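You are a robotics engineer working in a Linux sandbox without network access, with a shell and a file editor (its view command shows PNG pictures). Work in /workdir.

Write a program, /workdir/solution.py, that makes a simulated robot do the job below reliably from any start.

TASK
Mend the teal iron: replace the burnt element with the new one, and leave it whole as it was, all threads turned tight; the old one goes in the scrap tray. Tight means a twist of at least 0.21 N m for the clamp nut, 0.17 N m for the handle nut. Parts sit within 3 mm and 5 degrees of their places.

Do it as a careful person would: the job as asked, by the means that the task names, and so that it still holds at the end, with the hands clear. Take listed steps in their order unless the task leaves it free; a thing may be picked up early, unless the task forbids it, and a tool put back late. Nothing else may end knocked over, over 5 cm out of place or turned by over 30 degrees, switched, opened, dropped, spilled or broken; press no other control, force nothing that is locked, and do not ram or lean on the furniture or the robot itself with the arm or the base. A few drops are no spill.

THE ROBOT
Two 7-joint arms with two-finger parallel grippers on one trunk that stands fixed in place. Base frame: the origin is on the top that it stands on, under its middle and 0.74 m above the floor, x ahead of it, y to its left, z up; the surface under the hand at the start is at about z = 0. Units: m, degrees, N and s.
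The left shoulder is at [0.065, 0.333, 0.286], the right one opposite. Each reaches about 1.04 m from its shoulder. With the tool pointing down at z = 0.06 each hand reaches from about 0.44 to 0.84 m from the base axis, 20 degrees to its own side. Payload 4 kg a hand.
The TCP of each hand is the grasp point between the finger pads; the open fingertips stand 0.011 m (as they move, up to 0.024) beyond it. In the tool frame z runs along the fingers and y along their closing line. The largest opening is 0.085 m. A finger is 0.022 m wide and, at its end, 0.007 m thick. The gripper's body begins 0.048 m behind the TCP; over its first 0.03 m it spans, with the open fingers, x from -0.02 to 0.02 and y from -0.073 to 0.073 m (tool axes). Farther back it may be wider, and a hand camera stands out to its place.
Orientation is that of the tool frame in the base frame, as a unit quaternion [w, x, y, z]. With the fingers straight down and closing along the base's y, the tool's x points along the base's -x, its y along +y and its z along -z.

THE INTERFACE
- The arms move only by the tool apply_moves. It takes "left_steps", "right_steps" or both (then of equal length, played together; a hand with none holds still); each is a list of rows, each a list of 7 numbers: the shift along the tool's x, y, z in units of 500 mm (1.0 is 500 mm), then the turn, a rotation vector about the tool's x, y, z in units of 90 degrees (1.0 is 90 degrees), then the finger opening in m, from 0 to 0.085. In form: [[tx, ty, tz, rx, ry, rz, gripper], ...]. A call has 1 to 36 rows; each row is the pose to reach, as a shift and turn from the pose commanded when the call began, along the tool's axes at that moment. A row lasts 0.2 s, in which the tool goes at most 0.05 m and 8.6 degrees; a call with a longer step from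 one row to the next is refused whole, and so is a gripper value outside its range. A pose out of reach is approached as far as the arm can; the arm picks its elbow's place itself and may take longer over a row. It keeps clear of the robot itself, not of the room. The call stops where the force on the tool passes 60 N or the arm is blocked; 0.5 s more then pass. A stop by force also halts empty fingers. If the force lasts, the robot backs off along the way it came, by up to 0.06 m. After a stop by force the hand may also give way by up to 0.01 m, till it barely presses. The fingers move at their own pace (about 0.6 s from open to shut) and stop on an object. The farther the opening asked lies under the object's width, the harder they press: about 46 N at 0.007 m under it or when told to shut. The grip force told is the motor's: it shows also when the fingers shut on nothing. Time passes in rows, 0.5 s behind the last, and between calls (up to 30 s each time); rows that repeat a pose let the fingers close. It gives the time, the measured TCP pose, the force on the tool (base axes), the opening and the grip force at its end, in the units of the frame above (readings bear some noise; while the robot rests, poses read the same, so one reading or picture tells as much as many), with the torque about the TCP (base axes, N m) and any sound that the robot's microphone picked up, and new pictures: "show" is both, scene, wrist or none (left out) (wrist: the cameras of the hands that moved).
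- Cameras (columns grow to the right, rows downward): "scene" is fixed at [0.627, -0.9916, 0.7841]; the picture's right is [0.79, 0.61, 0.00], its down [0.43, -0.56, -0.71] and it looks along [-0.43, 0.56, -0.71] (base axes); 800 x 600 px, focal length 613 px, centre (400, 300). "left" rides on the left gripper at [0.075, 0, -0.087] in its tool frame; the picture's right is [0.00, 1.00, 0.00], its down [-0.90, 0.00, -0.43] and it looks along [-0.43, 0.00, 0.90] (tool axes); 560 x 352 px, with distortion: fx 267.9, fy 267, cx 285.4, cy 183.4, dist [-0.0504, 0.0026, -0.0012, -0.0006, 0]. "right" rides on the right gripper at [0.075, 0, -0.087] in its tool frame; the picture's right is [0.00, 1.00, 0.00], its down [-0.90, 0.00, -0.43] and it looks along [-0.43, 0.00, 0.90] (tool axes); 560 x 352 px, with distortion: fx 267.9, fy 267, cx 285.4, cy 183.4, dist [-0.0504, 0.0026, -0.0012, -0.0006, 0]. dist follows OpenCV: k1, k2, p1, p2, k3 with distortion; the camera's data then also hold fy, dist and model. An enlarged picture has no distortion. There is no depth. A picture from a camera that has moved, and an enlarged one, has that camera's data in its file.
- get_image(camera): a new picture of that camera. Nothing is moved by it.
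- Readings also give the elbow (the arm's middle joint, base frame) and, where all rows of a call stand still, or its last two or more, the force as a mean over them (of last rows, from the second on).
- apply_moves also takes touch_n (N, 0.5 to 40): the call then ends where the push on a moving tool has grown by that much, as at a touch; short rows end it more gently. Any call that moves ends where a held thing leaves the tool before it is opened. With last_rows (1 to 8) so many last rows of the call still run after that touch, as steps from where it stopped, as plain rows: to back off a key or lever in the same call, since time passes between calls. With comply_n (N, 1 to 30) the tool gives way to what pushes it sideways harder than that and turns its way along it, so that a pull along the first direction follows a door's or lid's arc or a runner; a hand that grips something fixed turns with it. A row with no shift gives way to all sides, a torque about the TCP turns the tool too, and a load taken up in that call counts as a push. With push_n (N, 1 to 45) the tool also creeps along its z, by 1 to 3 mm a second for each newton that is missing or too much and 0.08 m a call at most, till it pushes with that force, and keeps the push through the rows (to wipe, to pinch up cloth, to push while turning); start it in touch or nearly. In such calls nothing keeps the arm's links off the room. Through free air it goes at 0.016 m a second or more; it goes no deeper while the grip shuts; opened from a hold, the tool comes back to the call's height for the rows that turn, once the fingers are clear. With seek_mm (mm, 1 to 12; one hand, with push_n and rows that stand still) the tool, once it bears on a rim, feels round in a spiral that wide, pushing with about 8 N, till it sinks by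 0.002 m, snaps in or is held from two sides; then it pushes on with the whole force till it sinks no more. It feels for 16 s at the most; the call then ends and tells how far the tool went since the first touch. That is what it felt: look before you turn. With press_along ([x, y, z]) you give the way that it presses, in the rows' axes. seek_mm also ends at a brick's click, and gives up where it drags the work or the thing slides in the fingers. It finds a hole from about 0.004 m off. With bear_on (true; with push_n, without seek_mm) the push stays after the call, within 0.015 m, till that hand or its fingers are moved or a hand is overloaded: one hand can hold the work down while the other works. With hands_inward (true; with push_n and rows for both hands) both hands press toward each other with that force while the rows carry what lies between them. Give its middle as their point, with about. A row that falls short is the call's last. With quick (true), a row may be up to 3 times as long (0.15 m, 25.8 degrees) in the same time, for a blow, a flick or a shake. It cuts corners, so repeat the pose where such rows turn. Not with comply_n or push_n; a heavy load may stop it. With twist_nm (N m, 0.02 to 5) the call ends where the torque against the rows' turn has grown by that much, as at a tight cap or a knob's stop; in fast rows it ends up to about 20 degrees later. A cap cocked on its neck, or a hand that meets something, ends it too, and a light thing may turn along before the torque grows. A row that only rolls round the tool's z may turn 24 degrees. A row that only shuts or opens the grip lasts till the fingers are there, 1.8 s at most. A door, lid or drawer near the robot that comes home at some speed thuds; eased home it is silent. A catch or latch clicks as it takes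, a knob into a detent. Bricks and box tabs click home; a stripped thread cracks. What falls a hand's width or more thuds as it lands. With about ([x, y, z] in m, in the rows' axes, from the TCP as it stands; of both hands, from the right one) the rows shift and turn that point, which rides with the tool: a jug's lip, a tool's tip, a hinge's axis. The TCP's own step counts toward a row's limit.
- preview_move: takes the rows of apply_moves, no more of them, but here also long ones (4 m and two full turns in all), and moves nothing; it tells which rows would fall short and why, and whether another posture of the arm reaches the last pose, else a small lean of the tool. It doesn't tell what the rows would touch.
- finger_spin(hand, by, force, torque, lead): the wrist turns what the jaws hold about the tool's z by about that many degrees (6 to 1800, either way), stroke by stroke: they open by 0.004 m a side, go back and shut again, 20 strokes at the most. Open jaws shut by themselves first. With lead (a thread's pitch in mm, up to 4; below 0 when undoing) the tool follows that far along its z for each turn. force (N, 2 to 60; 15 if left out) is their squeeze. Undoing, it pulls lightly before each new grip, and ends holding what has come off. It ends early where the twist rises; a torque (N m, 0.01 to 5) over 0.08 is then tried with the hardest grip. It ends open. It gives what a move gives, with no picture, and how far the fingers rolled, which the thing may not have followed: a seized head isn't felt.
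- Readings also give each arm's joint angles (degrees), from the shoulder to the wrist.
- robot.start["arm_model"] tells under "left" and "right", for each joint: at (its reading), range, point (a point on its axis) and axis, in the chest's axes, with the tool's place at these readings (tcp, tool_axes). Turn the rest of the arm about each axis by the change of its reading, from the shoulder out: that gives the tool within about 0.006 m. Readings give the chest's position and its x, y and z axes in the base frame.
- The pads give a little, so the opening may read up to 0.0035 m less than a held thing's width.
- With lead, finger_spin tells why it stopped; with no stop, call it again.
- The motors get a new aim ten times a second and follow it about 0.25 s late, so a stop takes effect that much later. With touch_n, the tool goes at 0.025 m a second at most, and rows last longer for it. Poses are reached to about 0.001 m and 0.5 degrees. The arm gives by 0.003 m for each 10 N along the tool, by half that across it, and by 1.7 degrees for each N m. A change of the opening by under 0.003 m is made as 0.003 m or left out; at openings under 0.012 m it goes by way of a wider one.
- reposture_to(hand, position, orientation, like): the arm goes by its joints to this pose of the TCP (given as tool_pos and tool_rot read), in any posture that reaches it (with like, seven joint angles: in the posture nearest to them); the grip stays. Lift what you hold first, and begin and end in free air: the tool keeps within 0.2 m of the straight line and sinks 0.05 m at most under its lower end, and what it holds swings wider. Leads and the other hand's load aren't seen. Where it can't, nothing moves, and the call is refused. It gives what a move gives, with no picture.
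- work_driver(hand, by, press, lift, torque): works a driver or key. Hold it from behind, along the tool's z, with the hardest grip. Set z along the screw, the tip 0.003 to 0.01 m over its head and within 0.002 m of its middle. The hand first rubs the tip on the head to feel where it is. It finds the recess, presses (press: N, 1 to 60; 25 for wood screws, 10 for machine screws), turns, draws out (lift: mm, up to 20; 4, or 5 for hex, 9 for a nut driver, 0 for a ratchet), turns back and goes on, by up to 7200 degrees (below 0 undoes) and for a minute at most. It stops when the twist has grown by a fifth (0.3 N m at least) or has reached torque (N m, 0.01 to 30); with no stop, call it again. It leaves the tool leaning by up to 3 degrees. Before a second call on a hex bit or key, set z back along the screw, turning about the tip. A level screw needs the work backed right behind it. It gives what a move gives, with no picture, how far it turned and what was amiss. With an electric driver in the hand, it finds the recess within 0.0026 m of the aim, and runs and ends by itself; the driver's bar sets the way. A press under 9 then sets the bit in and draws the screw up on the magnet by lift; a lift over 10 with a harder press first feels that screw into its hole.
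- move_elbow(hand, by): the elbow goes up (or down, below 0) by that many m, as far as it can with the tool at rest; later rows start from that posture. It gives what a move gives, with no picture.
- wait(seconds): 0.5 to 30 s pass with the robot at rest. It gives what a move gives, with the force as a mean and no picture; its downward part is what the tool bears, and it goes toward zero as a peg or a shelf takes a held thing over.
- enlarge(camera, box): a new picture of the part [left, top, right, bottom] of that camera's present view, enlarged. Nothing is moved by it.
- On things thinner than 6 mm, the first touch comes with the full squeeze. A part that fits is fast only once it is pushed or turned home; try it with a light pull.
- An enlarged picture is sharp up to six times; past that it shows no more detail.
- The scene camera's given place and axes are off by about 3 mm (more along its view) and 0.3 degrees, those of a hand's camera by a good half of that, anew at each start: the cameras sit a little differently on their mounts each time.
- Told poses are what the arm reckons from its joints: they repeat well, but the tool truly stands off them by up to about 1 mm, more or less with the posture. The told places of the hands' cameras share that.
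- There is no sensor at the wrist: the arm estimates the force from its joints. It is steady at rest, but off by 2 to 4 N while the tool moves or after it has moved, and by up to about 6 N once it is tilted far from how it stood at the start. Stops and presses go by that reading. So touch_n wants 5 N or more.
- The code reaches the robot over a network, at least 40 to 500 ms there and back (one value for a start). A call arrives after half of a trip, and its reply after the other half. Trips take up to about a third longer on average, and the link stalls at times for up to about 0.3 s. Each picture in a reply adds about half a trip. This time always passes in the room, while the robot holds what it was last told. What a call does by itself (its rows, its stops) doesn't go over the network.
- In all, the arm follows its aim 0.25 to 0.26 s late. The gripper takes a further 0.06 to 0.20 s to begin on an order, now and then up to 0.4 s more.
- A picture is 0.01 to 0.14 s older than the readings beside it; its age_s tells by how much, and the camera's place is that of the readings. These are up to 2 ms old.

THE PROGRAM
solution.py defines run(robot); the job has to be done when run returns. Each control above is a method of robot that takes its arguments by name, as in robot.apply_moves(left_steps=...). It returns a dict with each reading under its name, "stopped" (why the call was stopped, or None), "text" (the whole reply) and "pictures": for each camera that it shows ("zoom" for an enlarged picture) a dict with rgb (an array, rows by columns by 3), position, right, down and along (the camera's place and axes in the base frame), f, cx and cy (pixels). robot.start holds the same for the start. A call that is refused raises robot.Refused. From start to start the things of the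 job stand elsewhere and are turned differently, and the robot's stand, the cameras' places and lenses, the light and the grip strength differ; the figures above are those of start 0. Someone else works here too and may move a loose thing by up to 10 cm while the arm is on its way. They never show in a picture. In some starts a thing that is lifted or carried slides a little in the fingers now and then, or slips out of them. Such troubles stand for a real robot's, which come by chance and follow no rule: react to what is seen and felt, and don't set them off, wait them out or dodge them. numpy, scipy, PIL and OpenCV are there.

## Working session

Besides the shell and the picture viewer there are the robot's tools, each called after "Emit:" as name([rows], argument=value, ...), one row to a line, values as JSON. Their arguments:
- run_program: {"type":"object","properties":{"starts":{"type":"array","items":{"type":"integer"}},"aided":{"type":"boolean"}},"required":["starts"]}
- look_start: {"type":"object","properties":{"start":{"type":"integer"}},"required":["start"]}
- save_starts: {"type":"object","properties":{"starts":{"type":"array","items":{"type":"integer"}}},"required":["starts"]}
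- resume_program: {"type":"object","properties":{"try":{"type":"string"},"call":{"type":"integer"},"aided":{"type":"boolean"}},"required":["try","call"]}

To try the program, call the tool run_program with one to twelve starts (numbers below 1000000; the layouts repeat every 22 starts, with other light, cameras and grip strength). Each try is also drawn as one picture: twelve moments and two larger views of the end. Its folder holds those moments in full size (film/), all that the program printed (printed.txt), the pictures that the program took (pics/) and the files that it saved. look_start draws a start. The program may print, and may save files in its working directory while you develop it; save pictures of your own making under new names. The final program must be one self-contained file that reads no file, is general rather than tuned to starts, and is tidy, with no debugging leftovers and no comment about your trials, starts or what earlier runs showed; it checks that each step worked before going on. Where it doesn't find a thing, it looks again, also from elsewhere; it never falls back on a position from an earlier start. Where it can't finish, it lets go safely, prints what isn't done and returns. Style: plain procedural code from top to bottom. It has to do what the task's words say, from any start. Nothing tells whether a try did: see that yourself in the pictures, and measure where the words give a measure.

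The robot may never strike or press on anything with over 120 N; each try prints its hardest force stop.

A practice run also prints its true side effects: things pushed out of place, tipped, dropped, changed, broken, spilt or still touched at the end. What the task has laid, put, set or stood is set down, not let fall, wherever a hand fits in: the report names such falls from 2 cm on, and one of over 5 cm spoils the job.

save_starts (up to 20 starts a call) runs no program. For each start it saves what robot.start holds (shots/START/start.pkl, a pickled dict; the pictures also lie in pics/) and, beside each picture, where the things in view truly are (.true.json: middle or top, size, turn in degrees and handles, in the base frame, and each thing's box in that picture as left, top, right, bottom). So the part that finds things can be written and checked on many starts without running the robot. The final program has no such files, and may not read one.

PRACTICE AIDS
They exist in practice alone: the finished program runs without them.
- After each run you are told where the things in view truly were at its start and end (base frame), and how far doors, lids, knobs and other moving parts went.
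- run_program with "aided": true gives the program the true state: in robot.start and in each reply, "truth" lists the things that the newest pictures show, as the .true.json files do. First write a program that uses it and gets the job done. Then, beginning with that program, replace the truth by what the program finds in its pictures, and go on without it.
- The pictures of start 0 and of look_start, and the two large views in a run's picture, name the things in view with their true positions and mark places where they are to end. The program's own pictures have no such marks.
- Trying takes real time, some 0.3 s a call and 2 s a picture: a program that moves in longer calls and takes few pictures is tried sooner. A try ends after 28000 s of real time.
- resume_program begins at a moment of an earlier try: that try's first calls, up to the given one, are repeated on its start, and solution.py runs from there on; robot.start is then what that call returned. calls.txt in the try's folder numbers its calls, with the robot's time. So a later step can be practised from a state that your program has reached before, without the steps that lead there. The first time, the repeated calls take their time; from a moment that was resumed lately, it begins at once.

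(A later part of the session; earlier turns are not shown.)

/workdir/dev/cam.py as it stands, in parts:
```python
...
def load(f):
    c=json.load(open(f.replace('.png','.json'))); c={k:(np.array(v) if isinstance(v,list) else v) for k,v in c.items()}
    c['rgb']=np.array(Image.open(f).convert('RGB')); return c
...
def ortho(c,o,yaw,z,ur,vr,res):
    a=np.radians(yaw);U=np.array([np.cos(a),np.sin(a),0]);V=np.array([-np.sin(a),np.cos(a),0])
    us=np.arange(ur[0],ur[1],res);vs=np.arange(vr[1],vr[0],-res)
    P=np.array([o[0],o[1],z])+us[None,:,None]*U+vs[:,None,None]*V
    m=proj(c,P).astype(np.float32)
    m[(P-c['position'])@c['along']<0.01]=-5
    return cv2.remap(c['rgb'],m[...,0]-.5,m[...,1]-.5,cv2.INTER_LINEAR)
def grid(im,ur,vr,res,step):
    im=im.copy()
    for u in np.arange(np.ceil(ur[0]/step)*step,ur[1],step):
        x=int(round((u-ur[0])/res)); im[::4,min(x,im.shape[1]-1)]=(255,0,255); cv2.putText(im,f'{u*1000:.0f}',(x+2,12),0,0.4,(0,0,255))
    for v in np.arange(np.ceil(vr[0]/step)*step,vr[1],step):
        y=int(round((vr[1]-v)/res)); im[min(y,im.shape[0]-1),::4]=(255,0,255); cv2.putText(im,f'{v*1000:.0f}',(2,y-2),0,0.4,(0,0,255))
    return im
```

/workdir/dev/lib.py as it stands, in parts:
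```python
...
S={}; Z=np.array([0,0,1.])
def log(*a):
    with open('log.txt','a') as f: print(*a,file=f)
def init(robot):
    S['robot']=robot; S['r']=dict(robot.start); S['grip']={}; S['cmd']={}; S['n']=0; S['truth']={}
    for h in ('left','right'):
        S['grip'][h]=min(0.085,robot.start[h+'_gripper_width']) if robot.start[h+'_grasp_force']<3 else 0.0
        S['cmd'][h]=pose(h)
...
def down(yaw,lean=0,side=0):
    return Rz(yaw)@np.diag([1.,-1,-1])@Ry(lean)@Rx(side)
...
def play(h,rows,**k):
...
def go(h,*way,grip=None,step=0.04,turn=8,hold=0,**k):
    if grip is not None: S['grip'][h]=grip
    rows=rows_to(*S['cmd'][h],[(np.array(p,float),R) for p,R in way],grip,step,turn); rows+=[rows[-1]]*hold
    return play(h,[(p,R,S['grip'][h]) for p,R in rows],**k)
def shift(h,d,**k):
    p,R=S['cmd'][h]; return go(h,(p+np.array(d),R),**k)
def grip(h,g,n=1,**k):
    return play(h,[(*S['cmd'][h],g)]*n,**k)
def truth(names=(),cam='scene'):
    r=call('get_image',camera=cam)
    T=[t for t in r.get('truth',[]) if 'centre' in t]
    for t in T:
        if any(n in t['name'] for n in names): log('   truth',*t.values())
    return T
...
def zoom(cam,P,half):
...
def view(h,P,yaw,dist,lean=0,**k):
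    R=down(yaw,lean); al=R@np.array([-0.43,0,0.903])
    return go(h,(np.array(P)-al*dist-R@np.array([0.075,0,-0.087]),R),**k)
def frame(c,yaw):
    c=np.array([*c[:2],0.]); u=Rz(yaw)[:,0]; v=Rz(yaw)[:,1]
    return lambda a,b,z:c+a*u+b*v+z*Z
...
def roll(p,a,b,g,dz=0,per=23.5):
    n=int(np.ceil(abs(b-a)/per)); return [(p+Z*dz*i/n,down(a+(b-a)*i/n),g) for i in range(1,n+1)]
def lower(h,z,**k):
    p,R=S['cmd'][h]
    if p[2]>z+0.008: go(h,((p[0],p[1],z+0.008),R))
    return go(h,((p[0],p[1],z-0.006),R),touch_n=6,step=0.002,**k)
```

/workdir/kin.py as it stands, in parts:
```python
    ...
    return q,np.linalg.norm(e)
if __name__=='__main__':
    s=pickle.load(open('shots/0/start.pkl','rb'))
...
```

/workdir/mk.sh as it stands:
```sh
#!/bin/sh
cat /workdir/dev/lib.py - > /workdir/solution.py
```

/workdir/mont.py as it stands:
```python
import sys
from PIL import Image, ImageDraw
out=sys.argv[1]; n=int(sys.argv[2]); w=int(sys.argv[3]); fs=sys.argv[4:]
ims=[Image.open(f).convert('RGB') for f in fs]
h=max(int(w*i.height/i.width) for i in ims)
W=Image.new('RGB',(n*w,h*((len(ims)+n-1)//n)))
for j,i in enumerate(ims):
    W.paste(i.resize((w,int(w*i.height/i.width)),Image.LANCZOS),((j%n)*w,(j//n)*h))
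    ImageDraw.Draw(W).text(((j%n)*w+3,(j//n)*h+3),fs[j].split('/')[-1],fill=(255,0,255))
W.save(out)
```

View /workdir/pics/m.png

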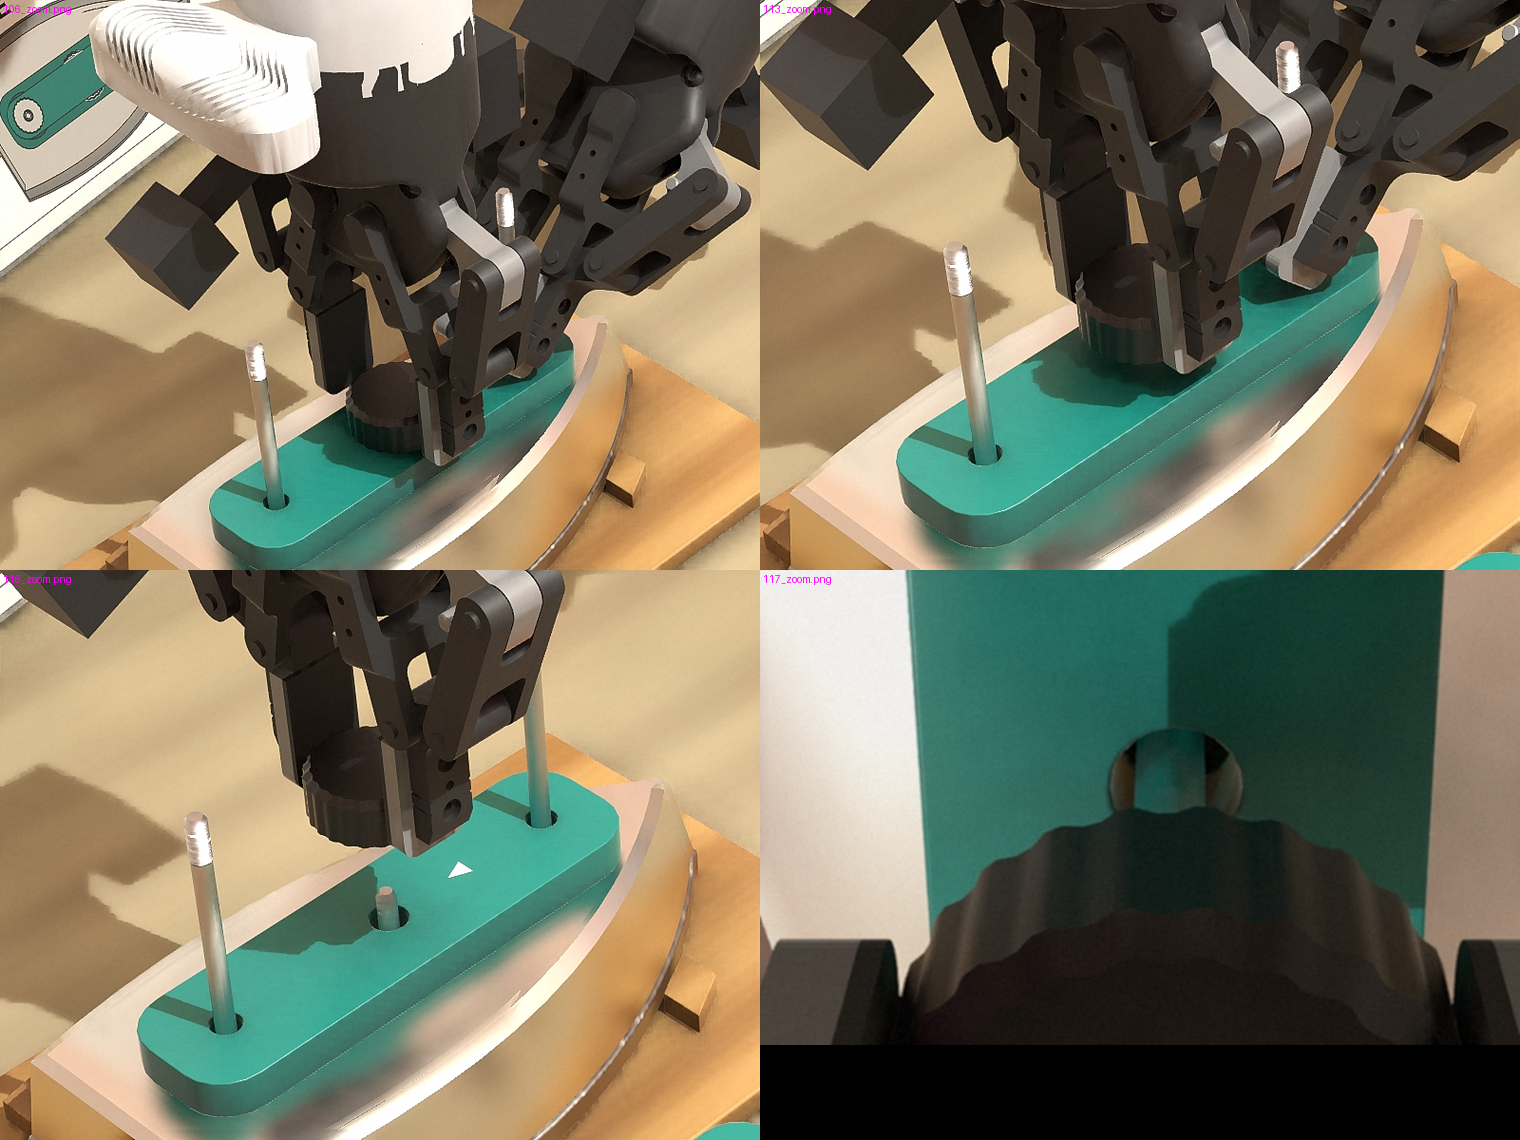

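```bash
cd /workdir; cat > dev/omap.py <<'E'
import sys; sys.path.insert(0,'dev')
from cam import *
ST={**{k:((0.15,-0.542),90) for k in (0,6,10,13,15,16,17)},**{k:((0.4893,-0.2775),135) for k in (1,3,4,5,7,11,14,21)},**{k:((0.2,-0.342),90) for k in (2,8,9)},**{k:((0.2,-0.292),90) for k in (12,19,20)},18:((0.2,-0.242),90)}
if __name__=='__main__':
    ims=[]
    for k in map(int,sys.argv[1:]):
        c=load(f'shots/{k}/pics/000_scene.png'); o,y=ST[k]
        ur,vr=(-0.5,0.55),(-0.25,0.35)
        im=grid(ortho(c,o,y,0.0,ur,vr,0.0014),ur,vr,0.0014,0.1); cv2.putText(im,str(k),(20,60),0,1.2,(255,0,0),2); ims.append(im)
    while len(ims)%2: ims.append(ims[0]*0)
    Image.fromarray(np.vstack([np.hstack(ims[i:i+2]) for i in range(0,len(ims),2)])).save('pics/m.png')
E
python3 dev/omap.py 4 5 7 1 3 11; cat shots/4/pics/000_scene.true.json | head -c 3000
```

```text
{"time_s": 0.0, "things": [{"name": "new element", "centre": [0.348, -0.031, 0.012], "size": [0.175, 0.081, 0.023], "yaw": -67.0, "tilt": 0, "foot_top_z": [0.0, 0.023], "box": [426, 257, 523, 299]}, {"name": "iron hood", "centre": [0.486, -0.275, 0.039], "size": [0.22, 0.109, 0.046], "yaw": 135.0, "tilt": 0, "foot_top_z": [0.016, 0.062], "box": [261, 288, 378, 381]}, {"name": "iron handle", "centre": [0.489, -0.278, 0.091], "size": [0.148, 0.029, 0.058], "yaw": 135.0, "tilt": 0, "foot_top_z": [0.062, 0.12], "box": [279, 262, 361, 339]}, {"name": "heat knob", "centre": [0.489, -0.278, 0.069], "size": [0.036, 0.036, 0.014], "yaw": 135.0, "tilt": 0, "foot_top_z": [0.062, 0.076], "box": [312, 299, 336, 320]}, {"name": "handle nut", "centre": [0.529, -0.318, 0.127], "size": [0.025, 0.025, 0.014], "yaw": 135.0, "tilt": 0, "foot_top_z": [0.12, 0.134], "box": [281, 288, 300, 305]}, {"name": "handle nut", "centre": [0.449,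 -0.238, 0.127], "size": [0.025, 0.025, 0.014], "yaw": 135.0, "tilt": 0, "foot_top_z": [0.12, 0.134], "box": [340, 254, 357, 269]}, {"name": "scrap tray", "top": [0.703, -0.429, 0.004], "size": [0.109, 0.209], "yaw": 126.0}, {"name": "leaflet", "centre": [0.277, -0.542, 0.133], "size": [0.42, 0.193, 0.265], "yaw": 147.0, "tilt": 0, "foot_top_z": [0.0, 0.265], "box": [10, 83, 300, 355]}, {"name": "reel pin", "centre": [0.205, -0.057, 0.044], "size": [0.016, 0.016, 0.076], "yaw": -45.0, "tilt": 0, "foot_top_z": [0.006, 0.082], "box": [444, 202, 453, 234]}, {"name": "soleplate", "centre": [0.481, -0.27, 0.07], "size": [0.209, 0.112, 0.124], "yaw": 135.0, "tilt": 0, "foot_top_z": [0.008, 0.132], "box": [261, 259, 379, 385]}, {"name": "reel pin", "centre": [0.169, -0.022, 0.044], "size": [0.016, 0.016, 0.076], "yaw": -45.0, "tilt": 0, "foot_top_z": [0.006, 0.082], "box": [461, 191, 469, 223]}, {"name": "blue reel", "centre": [0.261, 0.091, 0.021], "size": [0.032, 0.032, 0.042], "yaw": -45.0, "tilt": 0, "foot_top_z": [0.0, 0.042], "box": [521, 230, 541, 258]}, {"name": "yellow reel", "centre": [0.208, 0.038, 0.021], "size": [0.032, 0.032, 0.042], "yaw": -45.0, "tilt": 0, "foot_top_z": [0.0, 0.042], "box": [489, 215, 508, 243]}, {"name": "reel pin", "centre": [0.134, 0.014, 0.044], "size": [0.016, 0.016, 0.076], "yaw": -45.0, "tilt": 0, "foot_top_z": [0.006, 0.082], "box": [476, 182, 484, 213]}]}
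```

View /workdir/pics/m.png

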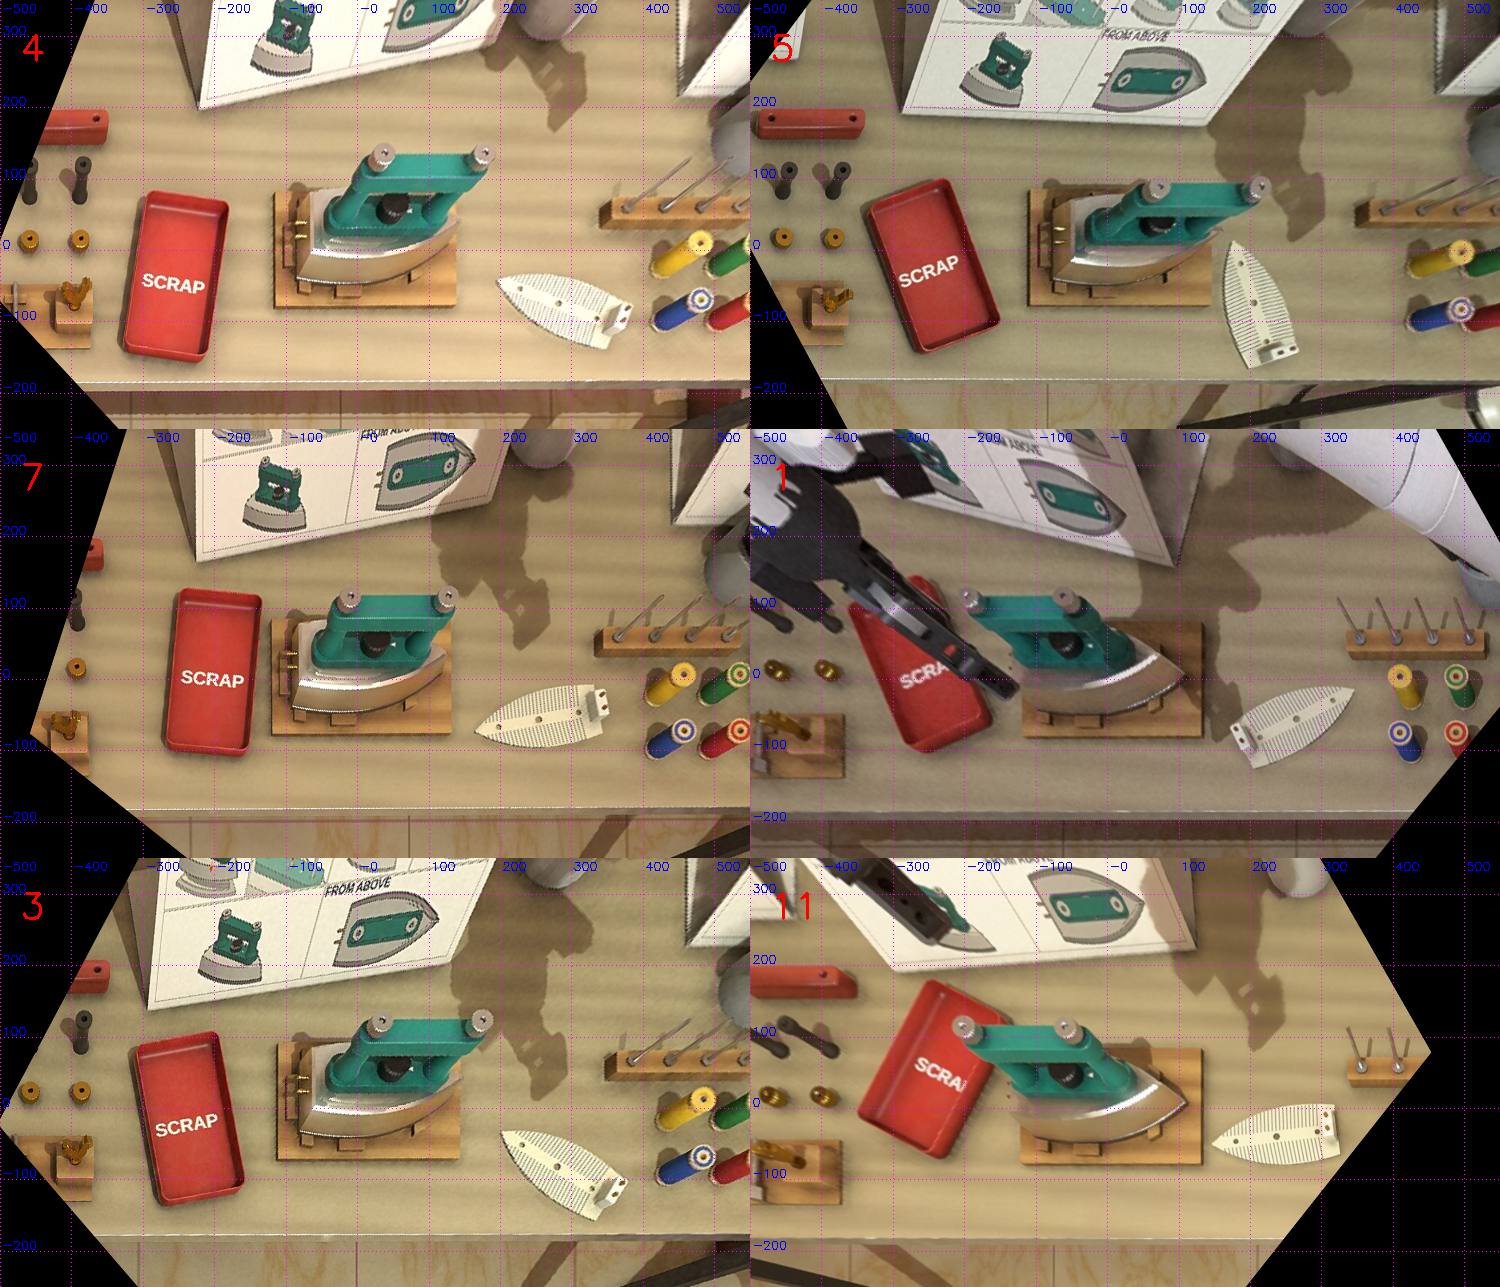

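```bash
cd /workdir; ./mk.sh <<'E'
def run(robot):
    init(robot); h='right'
    go('left',((0.33,0.25,0.36),down(200)))
    F=frame((0.4893,-0.2775),135)
    go(h,(F(0,0,0.18),down(315)),(F(0.155,-0.13,0.18),down(315)),step=0.03)
    lower(h,0.025); grip(h,0.05); shift(h,(0,0,0.18))
    view(h,F(0,0,0.06),315,0.25); zoom(h,F(0,0,0.06),0.14)
    go(h,(F(0,0,0.2),down(315)),(F(0,0,0.076),down(315)),grip=0.06)
    grip(h,0); shift(h,(0,0,0.03),step=0.01,hold=2); zoom('scene',F(0,0,0.06),0.14)
    shift(h,(0,0,0.105),step=0.015,hold=2,show='wrist'); zoom('scene',F(0,0,0.09),0.16)
    truth(['hood','clamp','plate','burnt'])
    go(h,(F(0.03,0.15,0.21),down(315)),step=0.02)
    lower(h,0.06); grip(h,0.06); shift(h,(0,0,0.15))
    truth(['hood','clamp','plate','burnt','knob'])
    zoom('scene',F(0,0,0.05),0.12); zoom('scene',F(0,0,0.04),0.04);zoom('scene',F(-0.07,0,0.03),0.04)
    view(h,F(0,0,0.03),315,0.27); zoom(h,F(0,0,0.03),0.14)
    view(h,F(0,0,0.03),315,0.27,lean=25); zoom(h,F(0,0,0.03),0.14)
    view(h,F(0,0,0.03),225,0.24,lean=0); zoom(h,F(0,0,0.03),0.14);zoom(h,F(0,0,0.03),0.04);zoom(h,F(-0.075,0,0.03),0.04)
    view(h,F(0,0,0.03),225,0.24,lean=-35); zoom(h,F(0,0,0.03),0.14);zoom(h,F(0,0,0.03),0.04);zoom(h,F(-0.075,0,0.03),0.04)
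E
```

```text
(no output)
```

Emit:
resume_program(try="011_start4", call=91, aided=true)

```text
start 4: the program ran to its end; ended at 296 s after 37 calls; force stops 0; side effects: none; picture: runs/012_start4/film.png
truly, at the start (base frame, m): new element middle [0.348, -0.031, 0.012], turned -67.0 degrees; iron hood middle [0.486, -0.275, 0.039], turned 135.0 degrees; iron handle middle [0.489, -0.278, 0.091], turned 135.0 degrees; heat knob middle [0.489, -0.278, 0.069], turned 135.0 degrees; handle nut middle [0.529, -0.318, 0.127], turned 135.0 degrees; handle nut middle [0.449, -0.238, 0.127], turned 135.0 degrees; scrap tray top [0.703, -0.429, 0.004], turned 126.0 degrees; leaflet middle [0.277, -0.542, 0.133], turned 147.0 degrees; reel pin middle [0.205, -0.057, 0.044], turned -45.0 degrees; soleplate middle [0.481, -0.27, 0.07], turned 135.0 degrees; reel pin middle [0.169, -0.022, 0.044], turned -45.0 degrees; blue reel middle [0.261, 0.091, 0.021], turned -45.0 degrees; yellow reel middle [0.208, 0.038, 0.021], turned -45.0 degrees; reel pin middle [0.134, 0.014, 0.044], turned -45.0 degrees
truly, at the end (base frame, m): new element middle [0.348, -0.031, 0.012], turned -67.0 degrees; pressure plate middle [0.482, -0.271, 0.025], turned 135.0 degrees; iron hood middle [0.359, -0.359, 0.023], turned 135.0 degrees; iron handle middle [0.624, -0.228, 0.029], turned 136.0 degrees; clamp nut middle [0.49, -0.278, 0.036], turned 135.0 degrees; heat knob middle [0.472, -0.076, 0.007], turned 146.0 degrees; handle nut middle [0.546, -0.15, 0.007], turned 12.0 degrees; handle nut middle [0.51, -0.115, 0.007], turned 7.0 degrees; burnt element middle [0.488, -0.277, 0.028], turned 135.0 degrees; scrap tray top [0.703, -0.429, 0.004],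 turned 126.0 degrees; soleplate middle [0.482, -0.27, 0.07], turned 135.0 degrees; leaflet middle [0.277, -0.542, 0.133], turned 147.0 degrees; scrap tray middle [0.703, -0.429, 0.011], turned 126.0 degrees; reel pin middle [0.205, -0.057, 0.044], turned -45.0 degrees; red reel middle [0.208, 0.144, 0.021], turned -45.0 degrees; blue reel middle [0.261, 0.091, 0.021], turned -45.0 degrees
```

```bash
cd /workdir; R=runs/012_start4; cut -c1-210 $R/log.txt | head -40; ls $R/pics/*zoom.png | tr '\n' ' '; python3 mont.py pics/m.png 2 760 $(ls $R/pics/*zoom.png | tail -14 | head -6)
```

```text
1 [249.9] l apply_  p[0.3297, 0.2507, 0.3604] F[-0.8, -1.0, -0.5] T[0.28, -0.37, 0.11] w0.0185 g0.1 q[46, -6, 27, 102, 2, 83, 141]  
2 [252.7] r apply_  p[0.471, -0.0746, 0.1798] F[1.1, -0.9, -0.7] T[0.21, -0.03, 0.16] w0.0351 g42.5 q[67, 41, 60, 91, -37, 70, -44]  
3 [254.2] r apply_  p[0.4717, -0.0754, 0.0329] F[0.8, -1.1, -0.6] T[0.32, 0.14, 0.19] w0.0351 g42.6 q[62, 53, 50, 100, -50, 53, -34]  
4 [256.5] r apply_ {'touch_n': 6} p[0.4716, -0.0761, 0.0234] F[0.3, 0.1, -0.2] T[0.1, 0.04, 0.18] w0.0351 g43.2 q[61, 54, 50, 100, -51, 52, -34] stopped in row 7 (right hand): the force on the tool changed by a
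5 [257.9] r apply_  p[0.4717, -0.076, 0.0233] F[0.8, 0.3, -1.0] T[0.08, 0.04, 0.2] w0.0504 g0.0 q[61, 54, 50, 100, -51, 52, -34]  
6 [260.4] r apply_  p[0.4712, -0.075, 0.2029] F[2.3, -1.7, -1.2] T[0.23, 0.23, 0.15] w0.0504 g0.1 q[67, 39, 60, 89, -35, 73, -46]  
7 [262.3] r apply_  p[0.511, -0.3004, 0.1981] F[0.9, -0.4, 0.1] T[0.09, 0.16, 0.22] w0.0504 g0.1 q[41, 35, 60, 96, -32, 68, -18]  
9 [264.5] r apply_  p[0.4887, -0.277, 0.0753] F[2.1, 0.8, 0.1] T[-0.11, 0.31, 0.29] w0.0603 g0.1 q[41, 44, 52, 109, -45, 51, -11]  
10 [266.3] r apply_  p[0.4885, -0.2771, 0.0755] F[1.7, 1.0, -0.3] T[-0.23, 0.23, 0.29] w0.0421 g45.0 q[41, 44, 52, 109, -45, 50, -11]  
11 [268.1] r apply_  p[0.4885, -0.277, 0.1049] F[1.6, 0.7, -3.1] T[0.03, 0.19, 0.03] w0.0421 g44.7 q[42, 41, 55, 107, -41, 54, -14]  
14 [271.5] r apply_ {'show': 'wrist'} p[0.4888, -0.2767, 0.2104] F[1.0, -0.7, -3.6] T[0.09, 0.1, 0.16] w0.0421 g44.3 q[48, 32, 63, 99, -30, 68, -22]  
   truth pressure plate [0.482, -0.271, 0.025] [0.153, 0.058, 0.011] 135.0 0 [0.019, 0.03]
   truth iron hood [0.487, -0.275, 0.174] [0.22, 0.109, 0.046] 135.0 0 [0.151, 0.197]
   truth clamp nut [0.49, -0.278, 0.036] [0.028, 0.028, 0.013] 135.0 0 [0.03, 0.043]
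   truth burnt element [0.488, -0.277, 0.028] [0.175, 0.081, 0.023] 135.0 0 [0.016, 0.039]
   truth soleplate [0.482, -0.27, 0.07] [0.209, 0.112, 0.124] 135.0 0 [0.008, 0.132]
17 [275.5] r apply_  p[0.3602, -0.3617, 0.2098] F[2.1, 0.1, -2.8] T[0.17, 0.33, 0.12] w0.0421 g45.2 q[58, 14, 76, 121, -16, 56, -18]  
18 [277.1] r apply_  p[0.3615, -0.3615, 0.0679] F[1.8, -0.8, -1.7] T[0.09, 0.18, 0.1] w0.0421 g44.5 q[31, 32, 50, 133, -46, 34, 10]  
19 [279.3] r apply_ {'touch_n': 6} p[0.3609, -0.3609, 0.0594] F[2.2, -0.3, -1.4] T[0.07, 0.36, 0.2] w0.0421 g44.9 q[29, 33, 48, 134, -48, 32, 12] stopped in row 7 (right hand): the force on the tool changed by 
20 [280.6] r apply_  p[0.361, -0.3609, 0.0594] F[2.7, -0.4, -0.5] T[0.11, 0.44, 0.2] w0.0608 g0.1 q[29, 33, 48, 134, -48, 32, 12]  
21 [282.2] r apply_  p[0.3608, -0.3619, 0.2091] F[1.8, 0.4, 0.6] T[0.08, 0.25, -0.01] w0.0608 g0.0 q[57, 13, 76, 121, -16, 56, -18]  
   truth pressure plate [0.482, -0.271, 0.025] [0.153, 0.058, 0.011] 135.0 0 [0.019, 0.03]
   truth iron hood [0.359, -0.359, 0.023] [0.22, 0.109, 0.046] 135.0 0 [0.0, 0.046]
   truth clamp nut [0.49, -0.278, 0.036] [0.028, 0.028, 0.013] 135.0 0 [0.03, 0.043]
   truth heat knob [0.472, -0.076, 0.007] [0.036, 0.036, 0.014] 146.0 0 [0.0, 0.014]
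   truth burnt element [0.488, -0.277, 0.028] [0.175, 0.081, 0.023] 135.0 0 [0.016, 0.039]
   truth soleplate [0.482, -0.27, 0.07] [0.209, 0.112, 0.124] 135.0 0 [0.008, 0.132]
26 [285.7] r apply_  p[0.5184, -0.3064, 0.186] F[1.4, 0.9, -1.5] T[-0.09, 0.12, 0.16] w0.0608 g0.0 q[40, 37, 60, 96, -34, 67, -17]  
28 [287.8] r apply_  p[0.4691, -0.2575, 0.1897] F[0.3, -0.3, -1.4] T[-0.06, -0.1, 0.16] w0.0608 g0.1 q[80, 36, 78, 117, -24, 40, -38]  
30 [291.4] r apply_  p[0.4693, -0.2984, 0.1593] F[2.0, 0.1, 0.6] T[0.18, 0.28, 0.3] w0.0608 g0.0 q[53, 47, 83, 108, -50, 73, -89]  
34 [294.5] r apply_  p[0.4203, -0.3469, 0.12] F[1.5, -1.0, -1.3] T[0.46, 0.05, 0.46] w0.0608 g0.2 q[8, 32, 54, 138, -80, 62, -27]  
runs/012_start4/pics/120_zoom.png runs/012_start4/pics/129_zoom.png runs/012_start4/pics/135_zoom.png runs/012_start4/pics/137_zoom.png runs/012_start4/pics/145_zoom.png runs/012_start4/pics/146_zoom.png runs/012_start4/pics/147_zoom.png runs/012_start4/pics/149_zoom.png runs/012_start4/pics/151_zoom.png runs/012_start4/pics/153_zoom.png runs/012_start4/pics/154_zoom.png runs/012_start4/pics/155_zoom.png runs/012_start4/pics/157_zoom.png runs/012_start4/pics/158_zoom.png runs/012_start4/pics/159_zoom.png 
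```

View /workdir/pics/m.png

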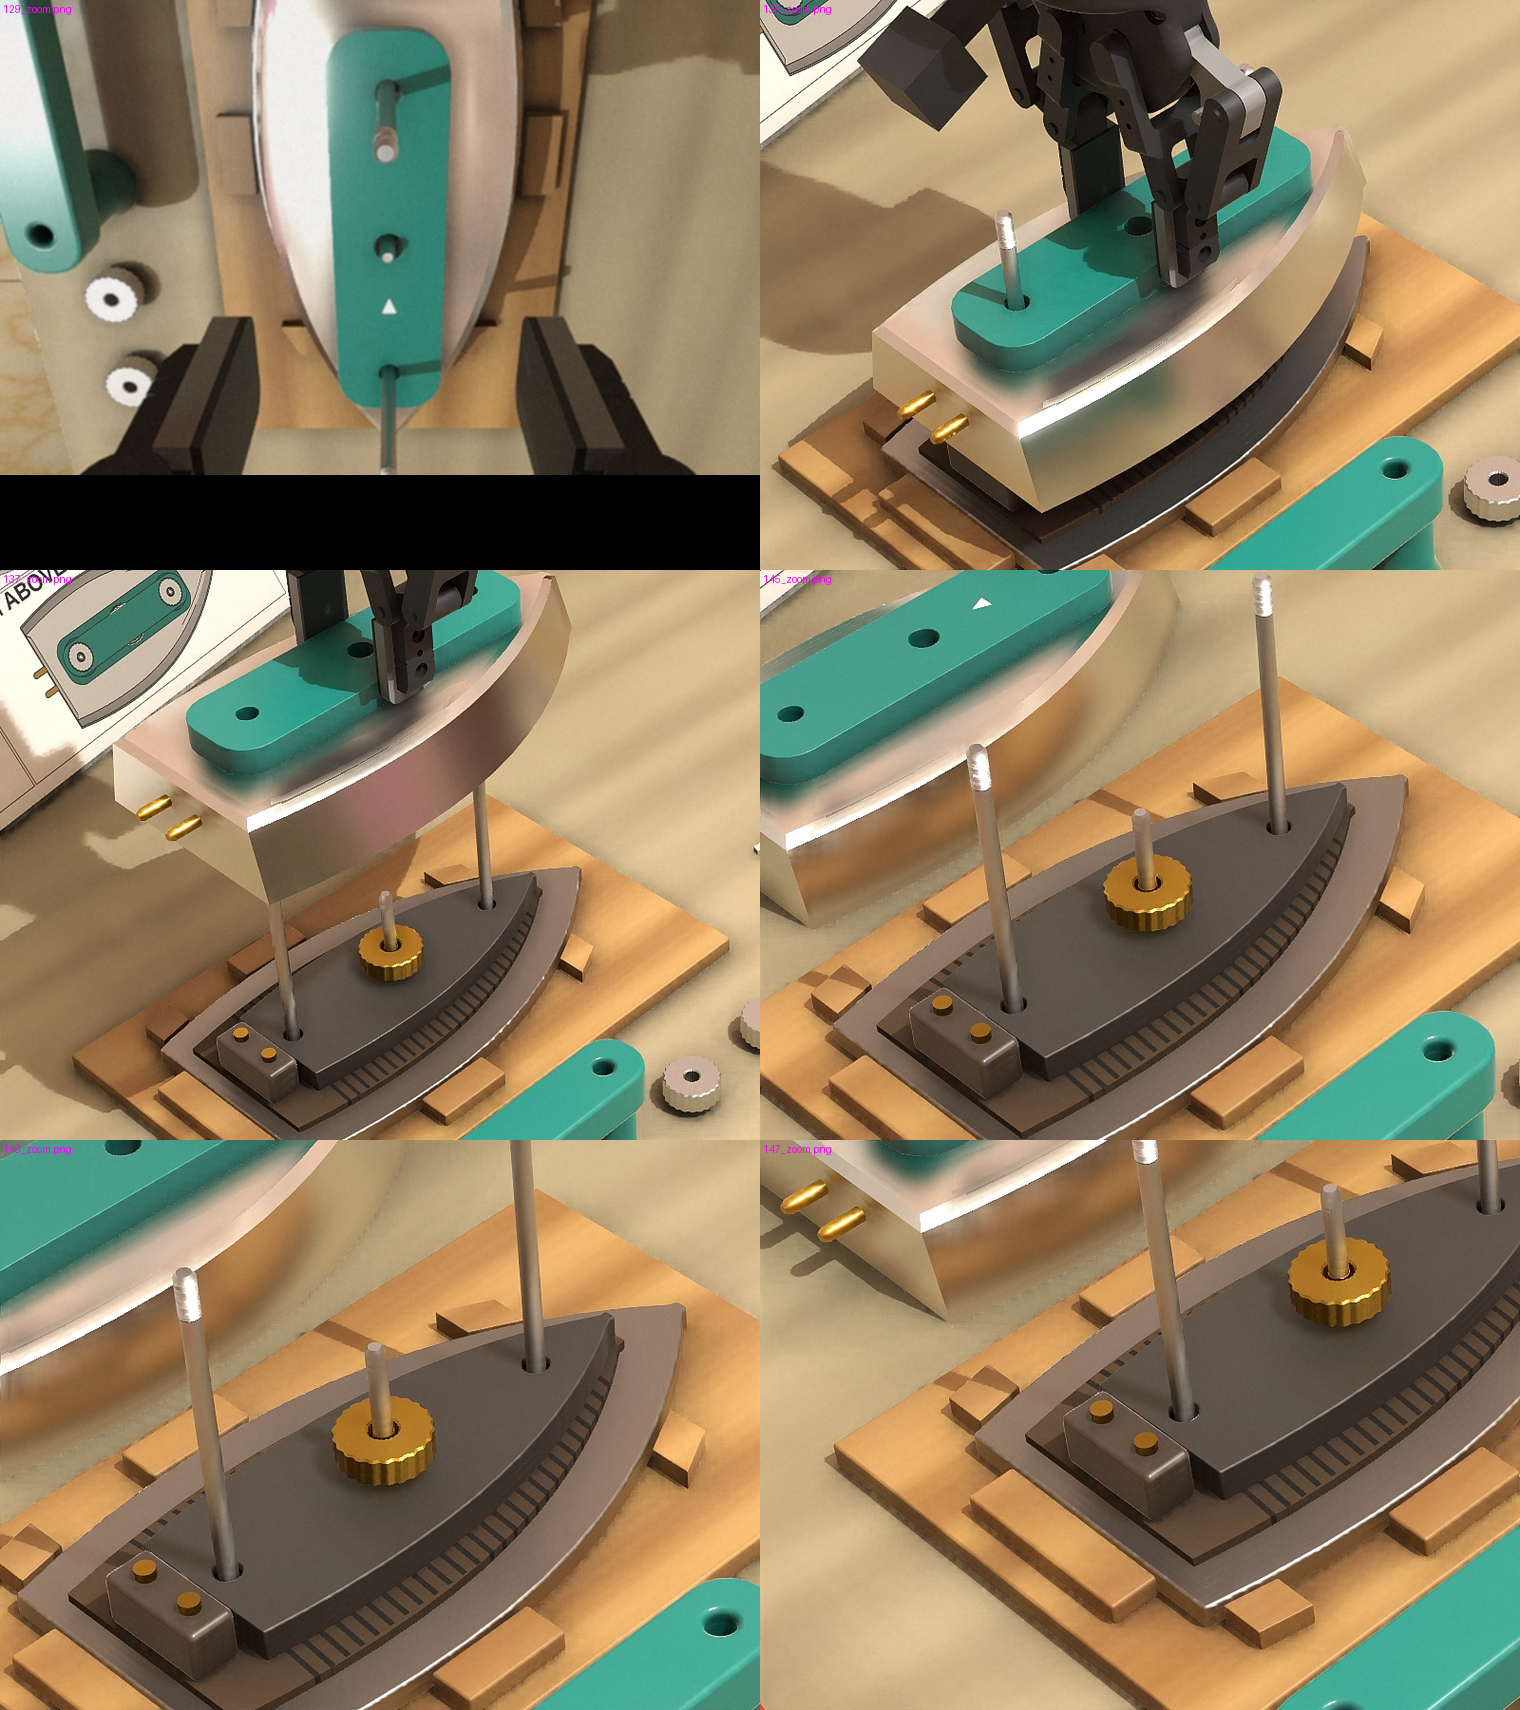

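```bash
cd /workdir; P=runs/012_start4/pics; python3 mont.py pics/m.png 2 760 $P/149_zoom.png $P/151_zoom.png $P/153_zoom.png $P/157_zoom.png $P/155_zoom.png $P/159_zoom.png
```

```text
(no output)
```

View /workdir/pics/m.png

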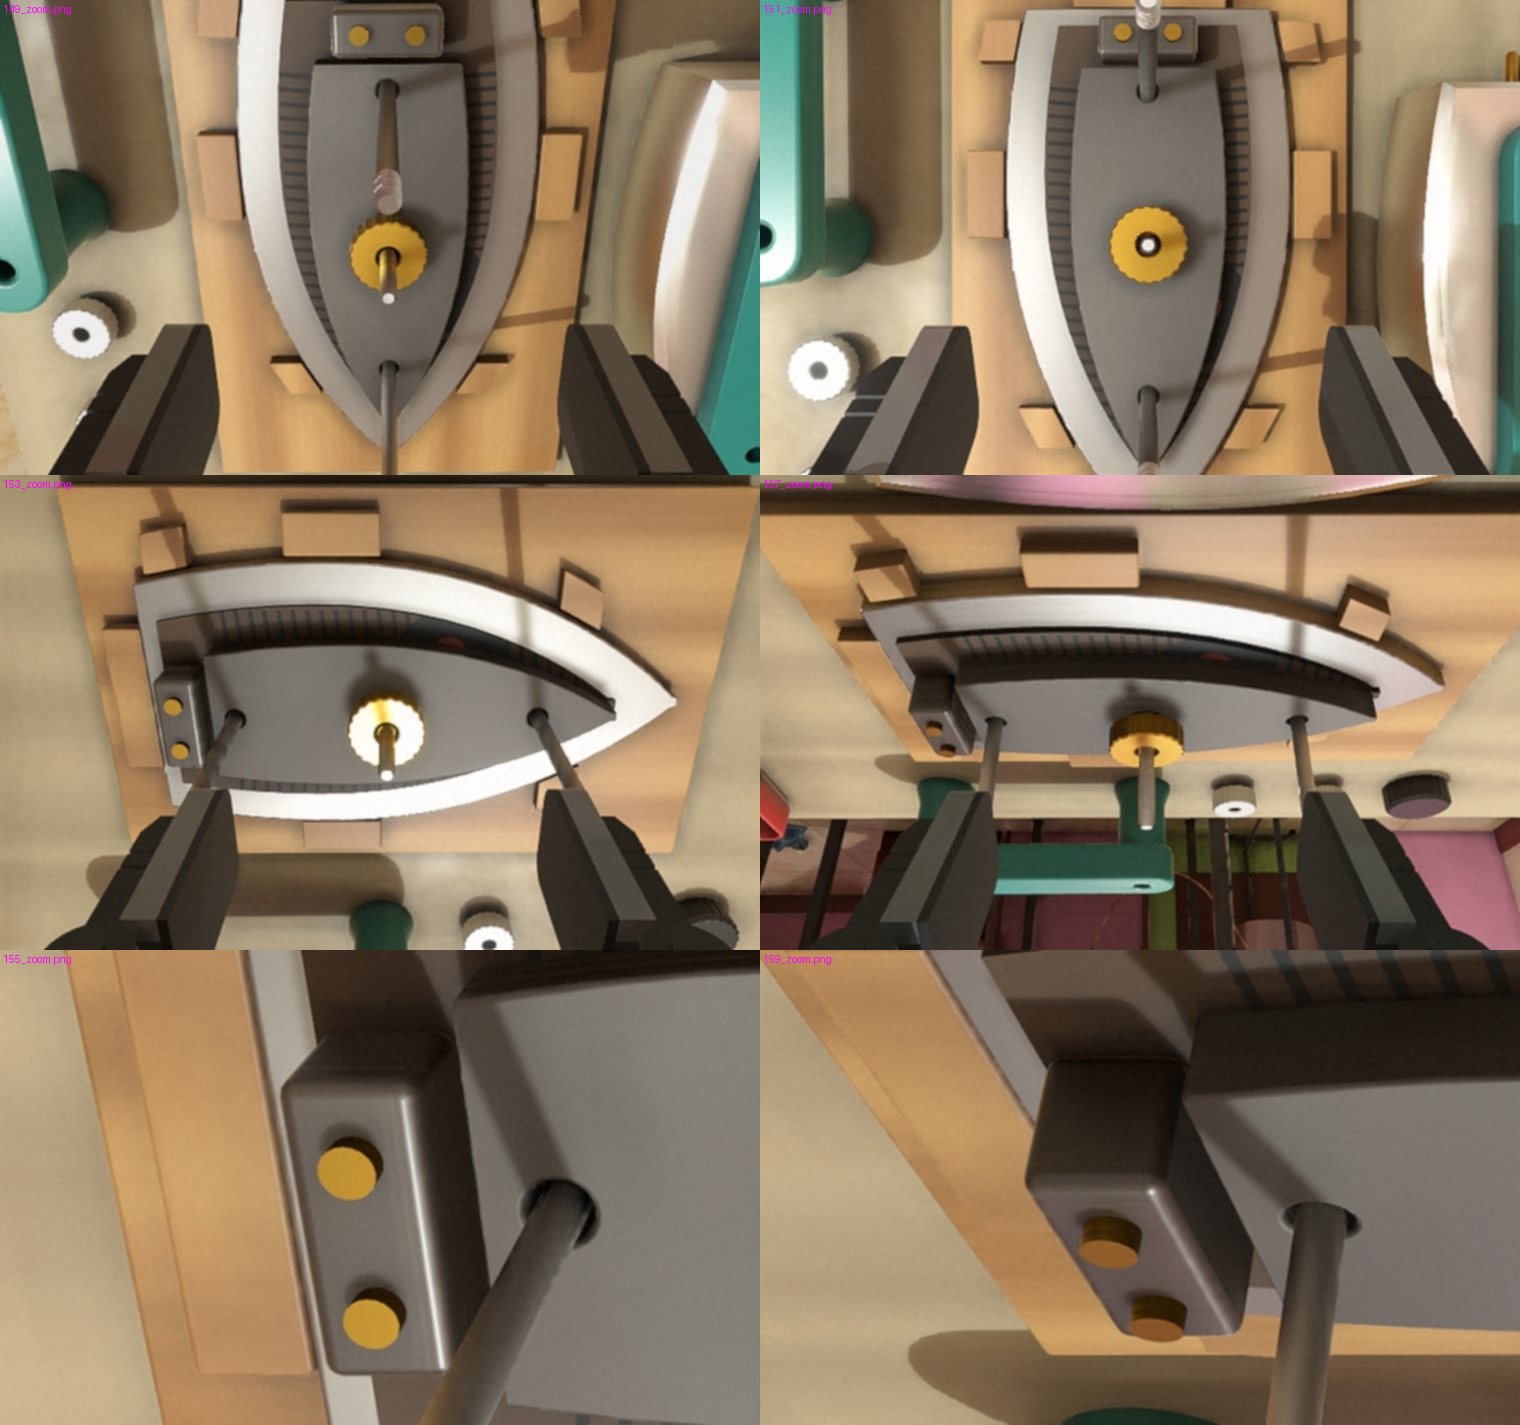

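```bash
cd /workdir; tail -2 runs/012_start4/calls.txt; ./mk.sh <<'E'
def run(robot):
    init(robot); h='right'
    F=frame((0.4896,-0.2777),135)
    shift(h,(0,0,0.08))
    go(h,(F(0,0,0.2),down(315)),grip=0.038)
    p=F(0,0,0.058)
    go(h,(p,down(315)),step=0.02,hold=2); zoom('scene',F(0,0,0.09),0.1)
    play(h,roll(p,315,255,0.038,per=10)+[(p,down(255),0.038)]*2); zoom('scene',F(0,0,0.09),0.1)
    for i in range(24):
        grip(h,0)
        dz=0.001/3
        play(h,roll(p,255,375,0,dz=dz)); p=p+Z*dz
        if i==0: zoom('scene',F(0,0,0.09),0.1)
        if i>=8:
            shift(h,(0,0,0.003),hold=2)
            if S['r']['right_wrist_force'][2]>-3: log('free at',i+1); break
            shift(h,(0,0,-0.003))
        grip(h,0.038)
        play(h,roll(p,375,255,0.038))
    p=S['cmd'][h][0]; play(h,roll(p,375,315,0))
    shift(h,(0,0,0.045),step=0.01,hold=2); zoom('scene',F(0,0,0.06),0.04); truth(['clamp'])
E
```

```text
127 295.1 s enlarge
128 295.5 s enlarge
```

Emit:
resume_program(try="012_start4", call=128, aided=true)

```text
start 4: the program crashed; ended at 303 s after 3 calls; force stops 1, the hardest at 63 N; side effects: none; picture: runs/013_start4/film.png
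truly, at the start (base frame, m): new element middle [0.348, -0.031, 0.012], turned -67.0 degrees; iron hood middle [0.486, -0.275, 0.039], turned 135.0 degrees; iron handle middle [0.489, -0.278, 0.091], turned 135.0 degrees; heat knob middle [0.489, -0.278, 0.069], turned 135.0 degrees; handle nut middle [0.529, -0.318, 0.127], turned 135.0 degrees; handle nut middle [0.449, -0.238, 0.127], turned 135.0 degrees; scrap tray top [0.703, -0.429, 0.004], turned 126.0 degrees; leaflet middle [0.277, -0.542, 0.133], turned 147.0 degrees; reel pin middle [0.205, -0.057, 0.044], turned -45.0 degrees; soleplate middle [0.481, -0.27, 0.07], turned 135.0 degrees; reel pin middle [0.169, -0.022, 0.044], turned -45.0 degrees; blue reel middle [0.261, 0.091, 0.021], turned -45.0 degrees; yellow reel middle [0.208, 0.038, 0.021], turned -45.0 degrees; reel pin middle [0.134, 0.014, 0.044], turned -45.0 degrees
truly, at the end (base frame, m): new element middle [0.348, -0.031, 0.012], turned -67.0 degrees; pressure plate middle [0.482, -0.271, 0.024], turned 135.0 degrees; iron hood middle [0.487, -0.275, 0.039], turned 134.0 degrees; iron handle middle [0.624, -0.228, 0.029], turned 136.0 degrees; heat knob middle [0.471, -0.076, 0.007], turned 146.0 degrees; handle nut middle [0.546, -0.15, 0.007], turned 12.0 degrees; handle nut middle [0.51, -0.115, 0.007], turned 7.0 degrees; scrap tray top [0.703, -0.429, 0.004], turned 126.0 degrees; soleplate middle [0.482, -0.27, 0.07], turned 135.0 degrees; scrap tray middle [0.703, -0.429, 0.011], turned 126.0 degrees; leaflet middle [0.277, -0.542, 0.133], turned 147.0 degrees; reel pin middle [0.205, -0.057, 0.044], turned -45.0 degrees; red reel middle [0.208, 0.144, 0.021], turned -45.0 degrees; blue reel middle [0.261, 0.091, 0.021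], turned -45.0 degrees; yellow bobbin middle [0.166, 0.201, 0.006], turned -45.0 degrees; brass nut middle [0.756, -0.559, 0.007], turned -45.0 degrees
Traceback (most recent call last):
  File "solution.py", line 100, in run
    go(h,(p,down(315)),step=0.02,hold=2); zoom('scene',F(0,0,0.09),0.1)
    ~~^^^^^^^^^^^^^^^^^^^^^^^^^^^^^^^^^^
  File "solution.py", line 55, in go
    return play(h,[(p,R,S['grip'][h]) for p,R in rows],**k)
  File "solution.py", line 49, in play
    if 'out of reach' in r['text'] or (r['stopped'] and not ('touch_n' in k or 'twist_nm' in k)): raise RuntimeError(r['text'][-300:])
                                                                                                  ^^^^^^^^^^^^^^^^^^^^^^^^^^^^^^^^^^^^
RuntimeError:  position: [-0.0, 0.0, 0.2858]
chest axes: [[1.0, 0.0, 0.0001], [0.0, 1.0, 0.0], [-0.0001, 0.0, 1.0]]
stops so far: 1, the hardest at 63 N
stopped in row 10 (right hand): the force on the tool passed its limit at 63 N (the readings are from after the stop); the commanded pose is now the measured one
```

```bash
cd /workdir; R=runs/013_start4; cut -c1-250 $R/log.txt; sed -n 90,132p $R/calls.txt | tr '\n' ';'; echo; sed -n 90,132p runs/012_start4/calls.txt | tr '\n' ';';  ls $R/pics | grep png | tail -32 | tr '\n' ' '; python3 mont.py pics/m.png 3 500 $R/pics/129_zoom.png $R/pics/13[3-9]_zoom.png $R/pics/145_zoom.png
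```

```text
1 [296.9] r apply_  p[0.4192, -0.3476, 0.1944] F[2.3, -3.4, 1.1] T[0.72, 0.19, 0.58] w0.0601 g0.0 q[19, 18, 63, 133, -64, 60, -47]  
2 [300.1] r apply_  p[0.4898, -0.2785, 0.1996] F[2.0, -1.9, -1.0] T[0.35, 0.11, 0.21] w0.038 g0.1 q[41, 29, 50, 100, -24, 63, -28]  
3 [303.0] r apply_  p[0.4895, -0.2776, 0.0851] F[-0.3, 0.2, 4.7] T[0.17, 0.09, 0.23] w0.0356 g0.2 q[35, 39, 42, 108, -35, 47, -20] stopped in row 10 (right hand): the force on the tool passed its limit at 63 N (the readings are from after th 
90 246.0 s enlarge;91 246.4 s enlarge;92 249.9 s apply_moves;93 252.7 s apply_moves;94 254.2 s apply_moves;95 256.5 s apply_moves;96 257.9 s apply_moves;97 260.4 s apply_moves;98 262.5 s apply_moves;99 262.7 s enlarge;100 264.6 s apply_moves;101 266.5 s apply_moves;102 267.9 s apply_moves;103 268.2 s get_image;104 268.6 s enlarge;105 271.3 s apply_moves;106 271.7 s enlarge;107 272.1 s get_image;108 275.4 s apply_moves;109 276.9 s apply_moves;110 279.3 s apply_moves;111 280.8 s apply_moves;112 282.4 s apply_moves;113 282.7 s get_image;114 283.1 s enlarge;115 283.5 s enlarge;116 283.9 s enlarge;117 285.8 s apply_moves;118 286.0 s enlarge;119 287.7 s apply_moves;120 288.0 s enlarge;121 291.4 s apply_moves;122 291.7 s enlarge;123 292.1 s enlarge;124 292.4 s enlarge;125 294.6 s apply_moves;126 294.8 s enlarge;127 295.2 s enlarge;128 295.6 s enlarge;129 296.9 s apply_moves;130 300.1 s apply_moves;131 303.0 s apply_moves;
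90 246.0 s enlarge;91 246.4 s enlarge;92 249.9 s apply_moves;93 252.7 s apply_moves;94 254.2 s apply_moves;95 256.5 s apply_moves;96 257.9 s apply_moves;97 260.4 s apply_moves;98 262.3 s apply_moves;99 262.6 s enlarge;100 264.5 s apply_moves;101 266.3 s apply_moves;102 268.1 s apply_moves;103 268.3 s get_image;104 268.7 s enlarge;105 271.5 s apply_moves;106 271.9 s enlarge;107 272.2 s get_image;108 275.5 s apply_moves;109 277.1 s apply_moves;110 279.3 s apply_moves;111 280.6 s apply_moves;112 282.2 s apply_moves;113 282.4 s get_image;114 282.8 s enlarge;115 283.2 s enlarge;116 283.6 s enlarge;117 285.7 s apply_moves;118 285.9 s enlarge;119 287.8 s apply_moves;120 288.1 s enlarge;121 291.4 s apply_moves;122 291.6 s enlarge;123 292.0 s enlarge;124 292.4 s enlarge;125 294.5 s apply_moves;126 294.8 s enlarge;127 295.1 s enlarge;128 295.5 s enlarge;162_zoom.png Traceback (most recent call last):
  File "/workdir/mont.py", line 4, in <module>
    ims=[Image.open(f).convert('RGB') for f in fs]
         ~~~~~~~~~~^^^
    fp = builtins.open(filename, "rb")
FileNotFoundError: [Errno 2] No such file or directory: 'runs/013_start4/pics/129_zoom.png'
```

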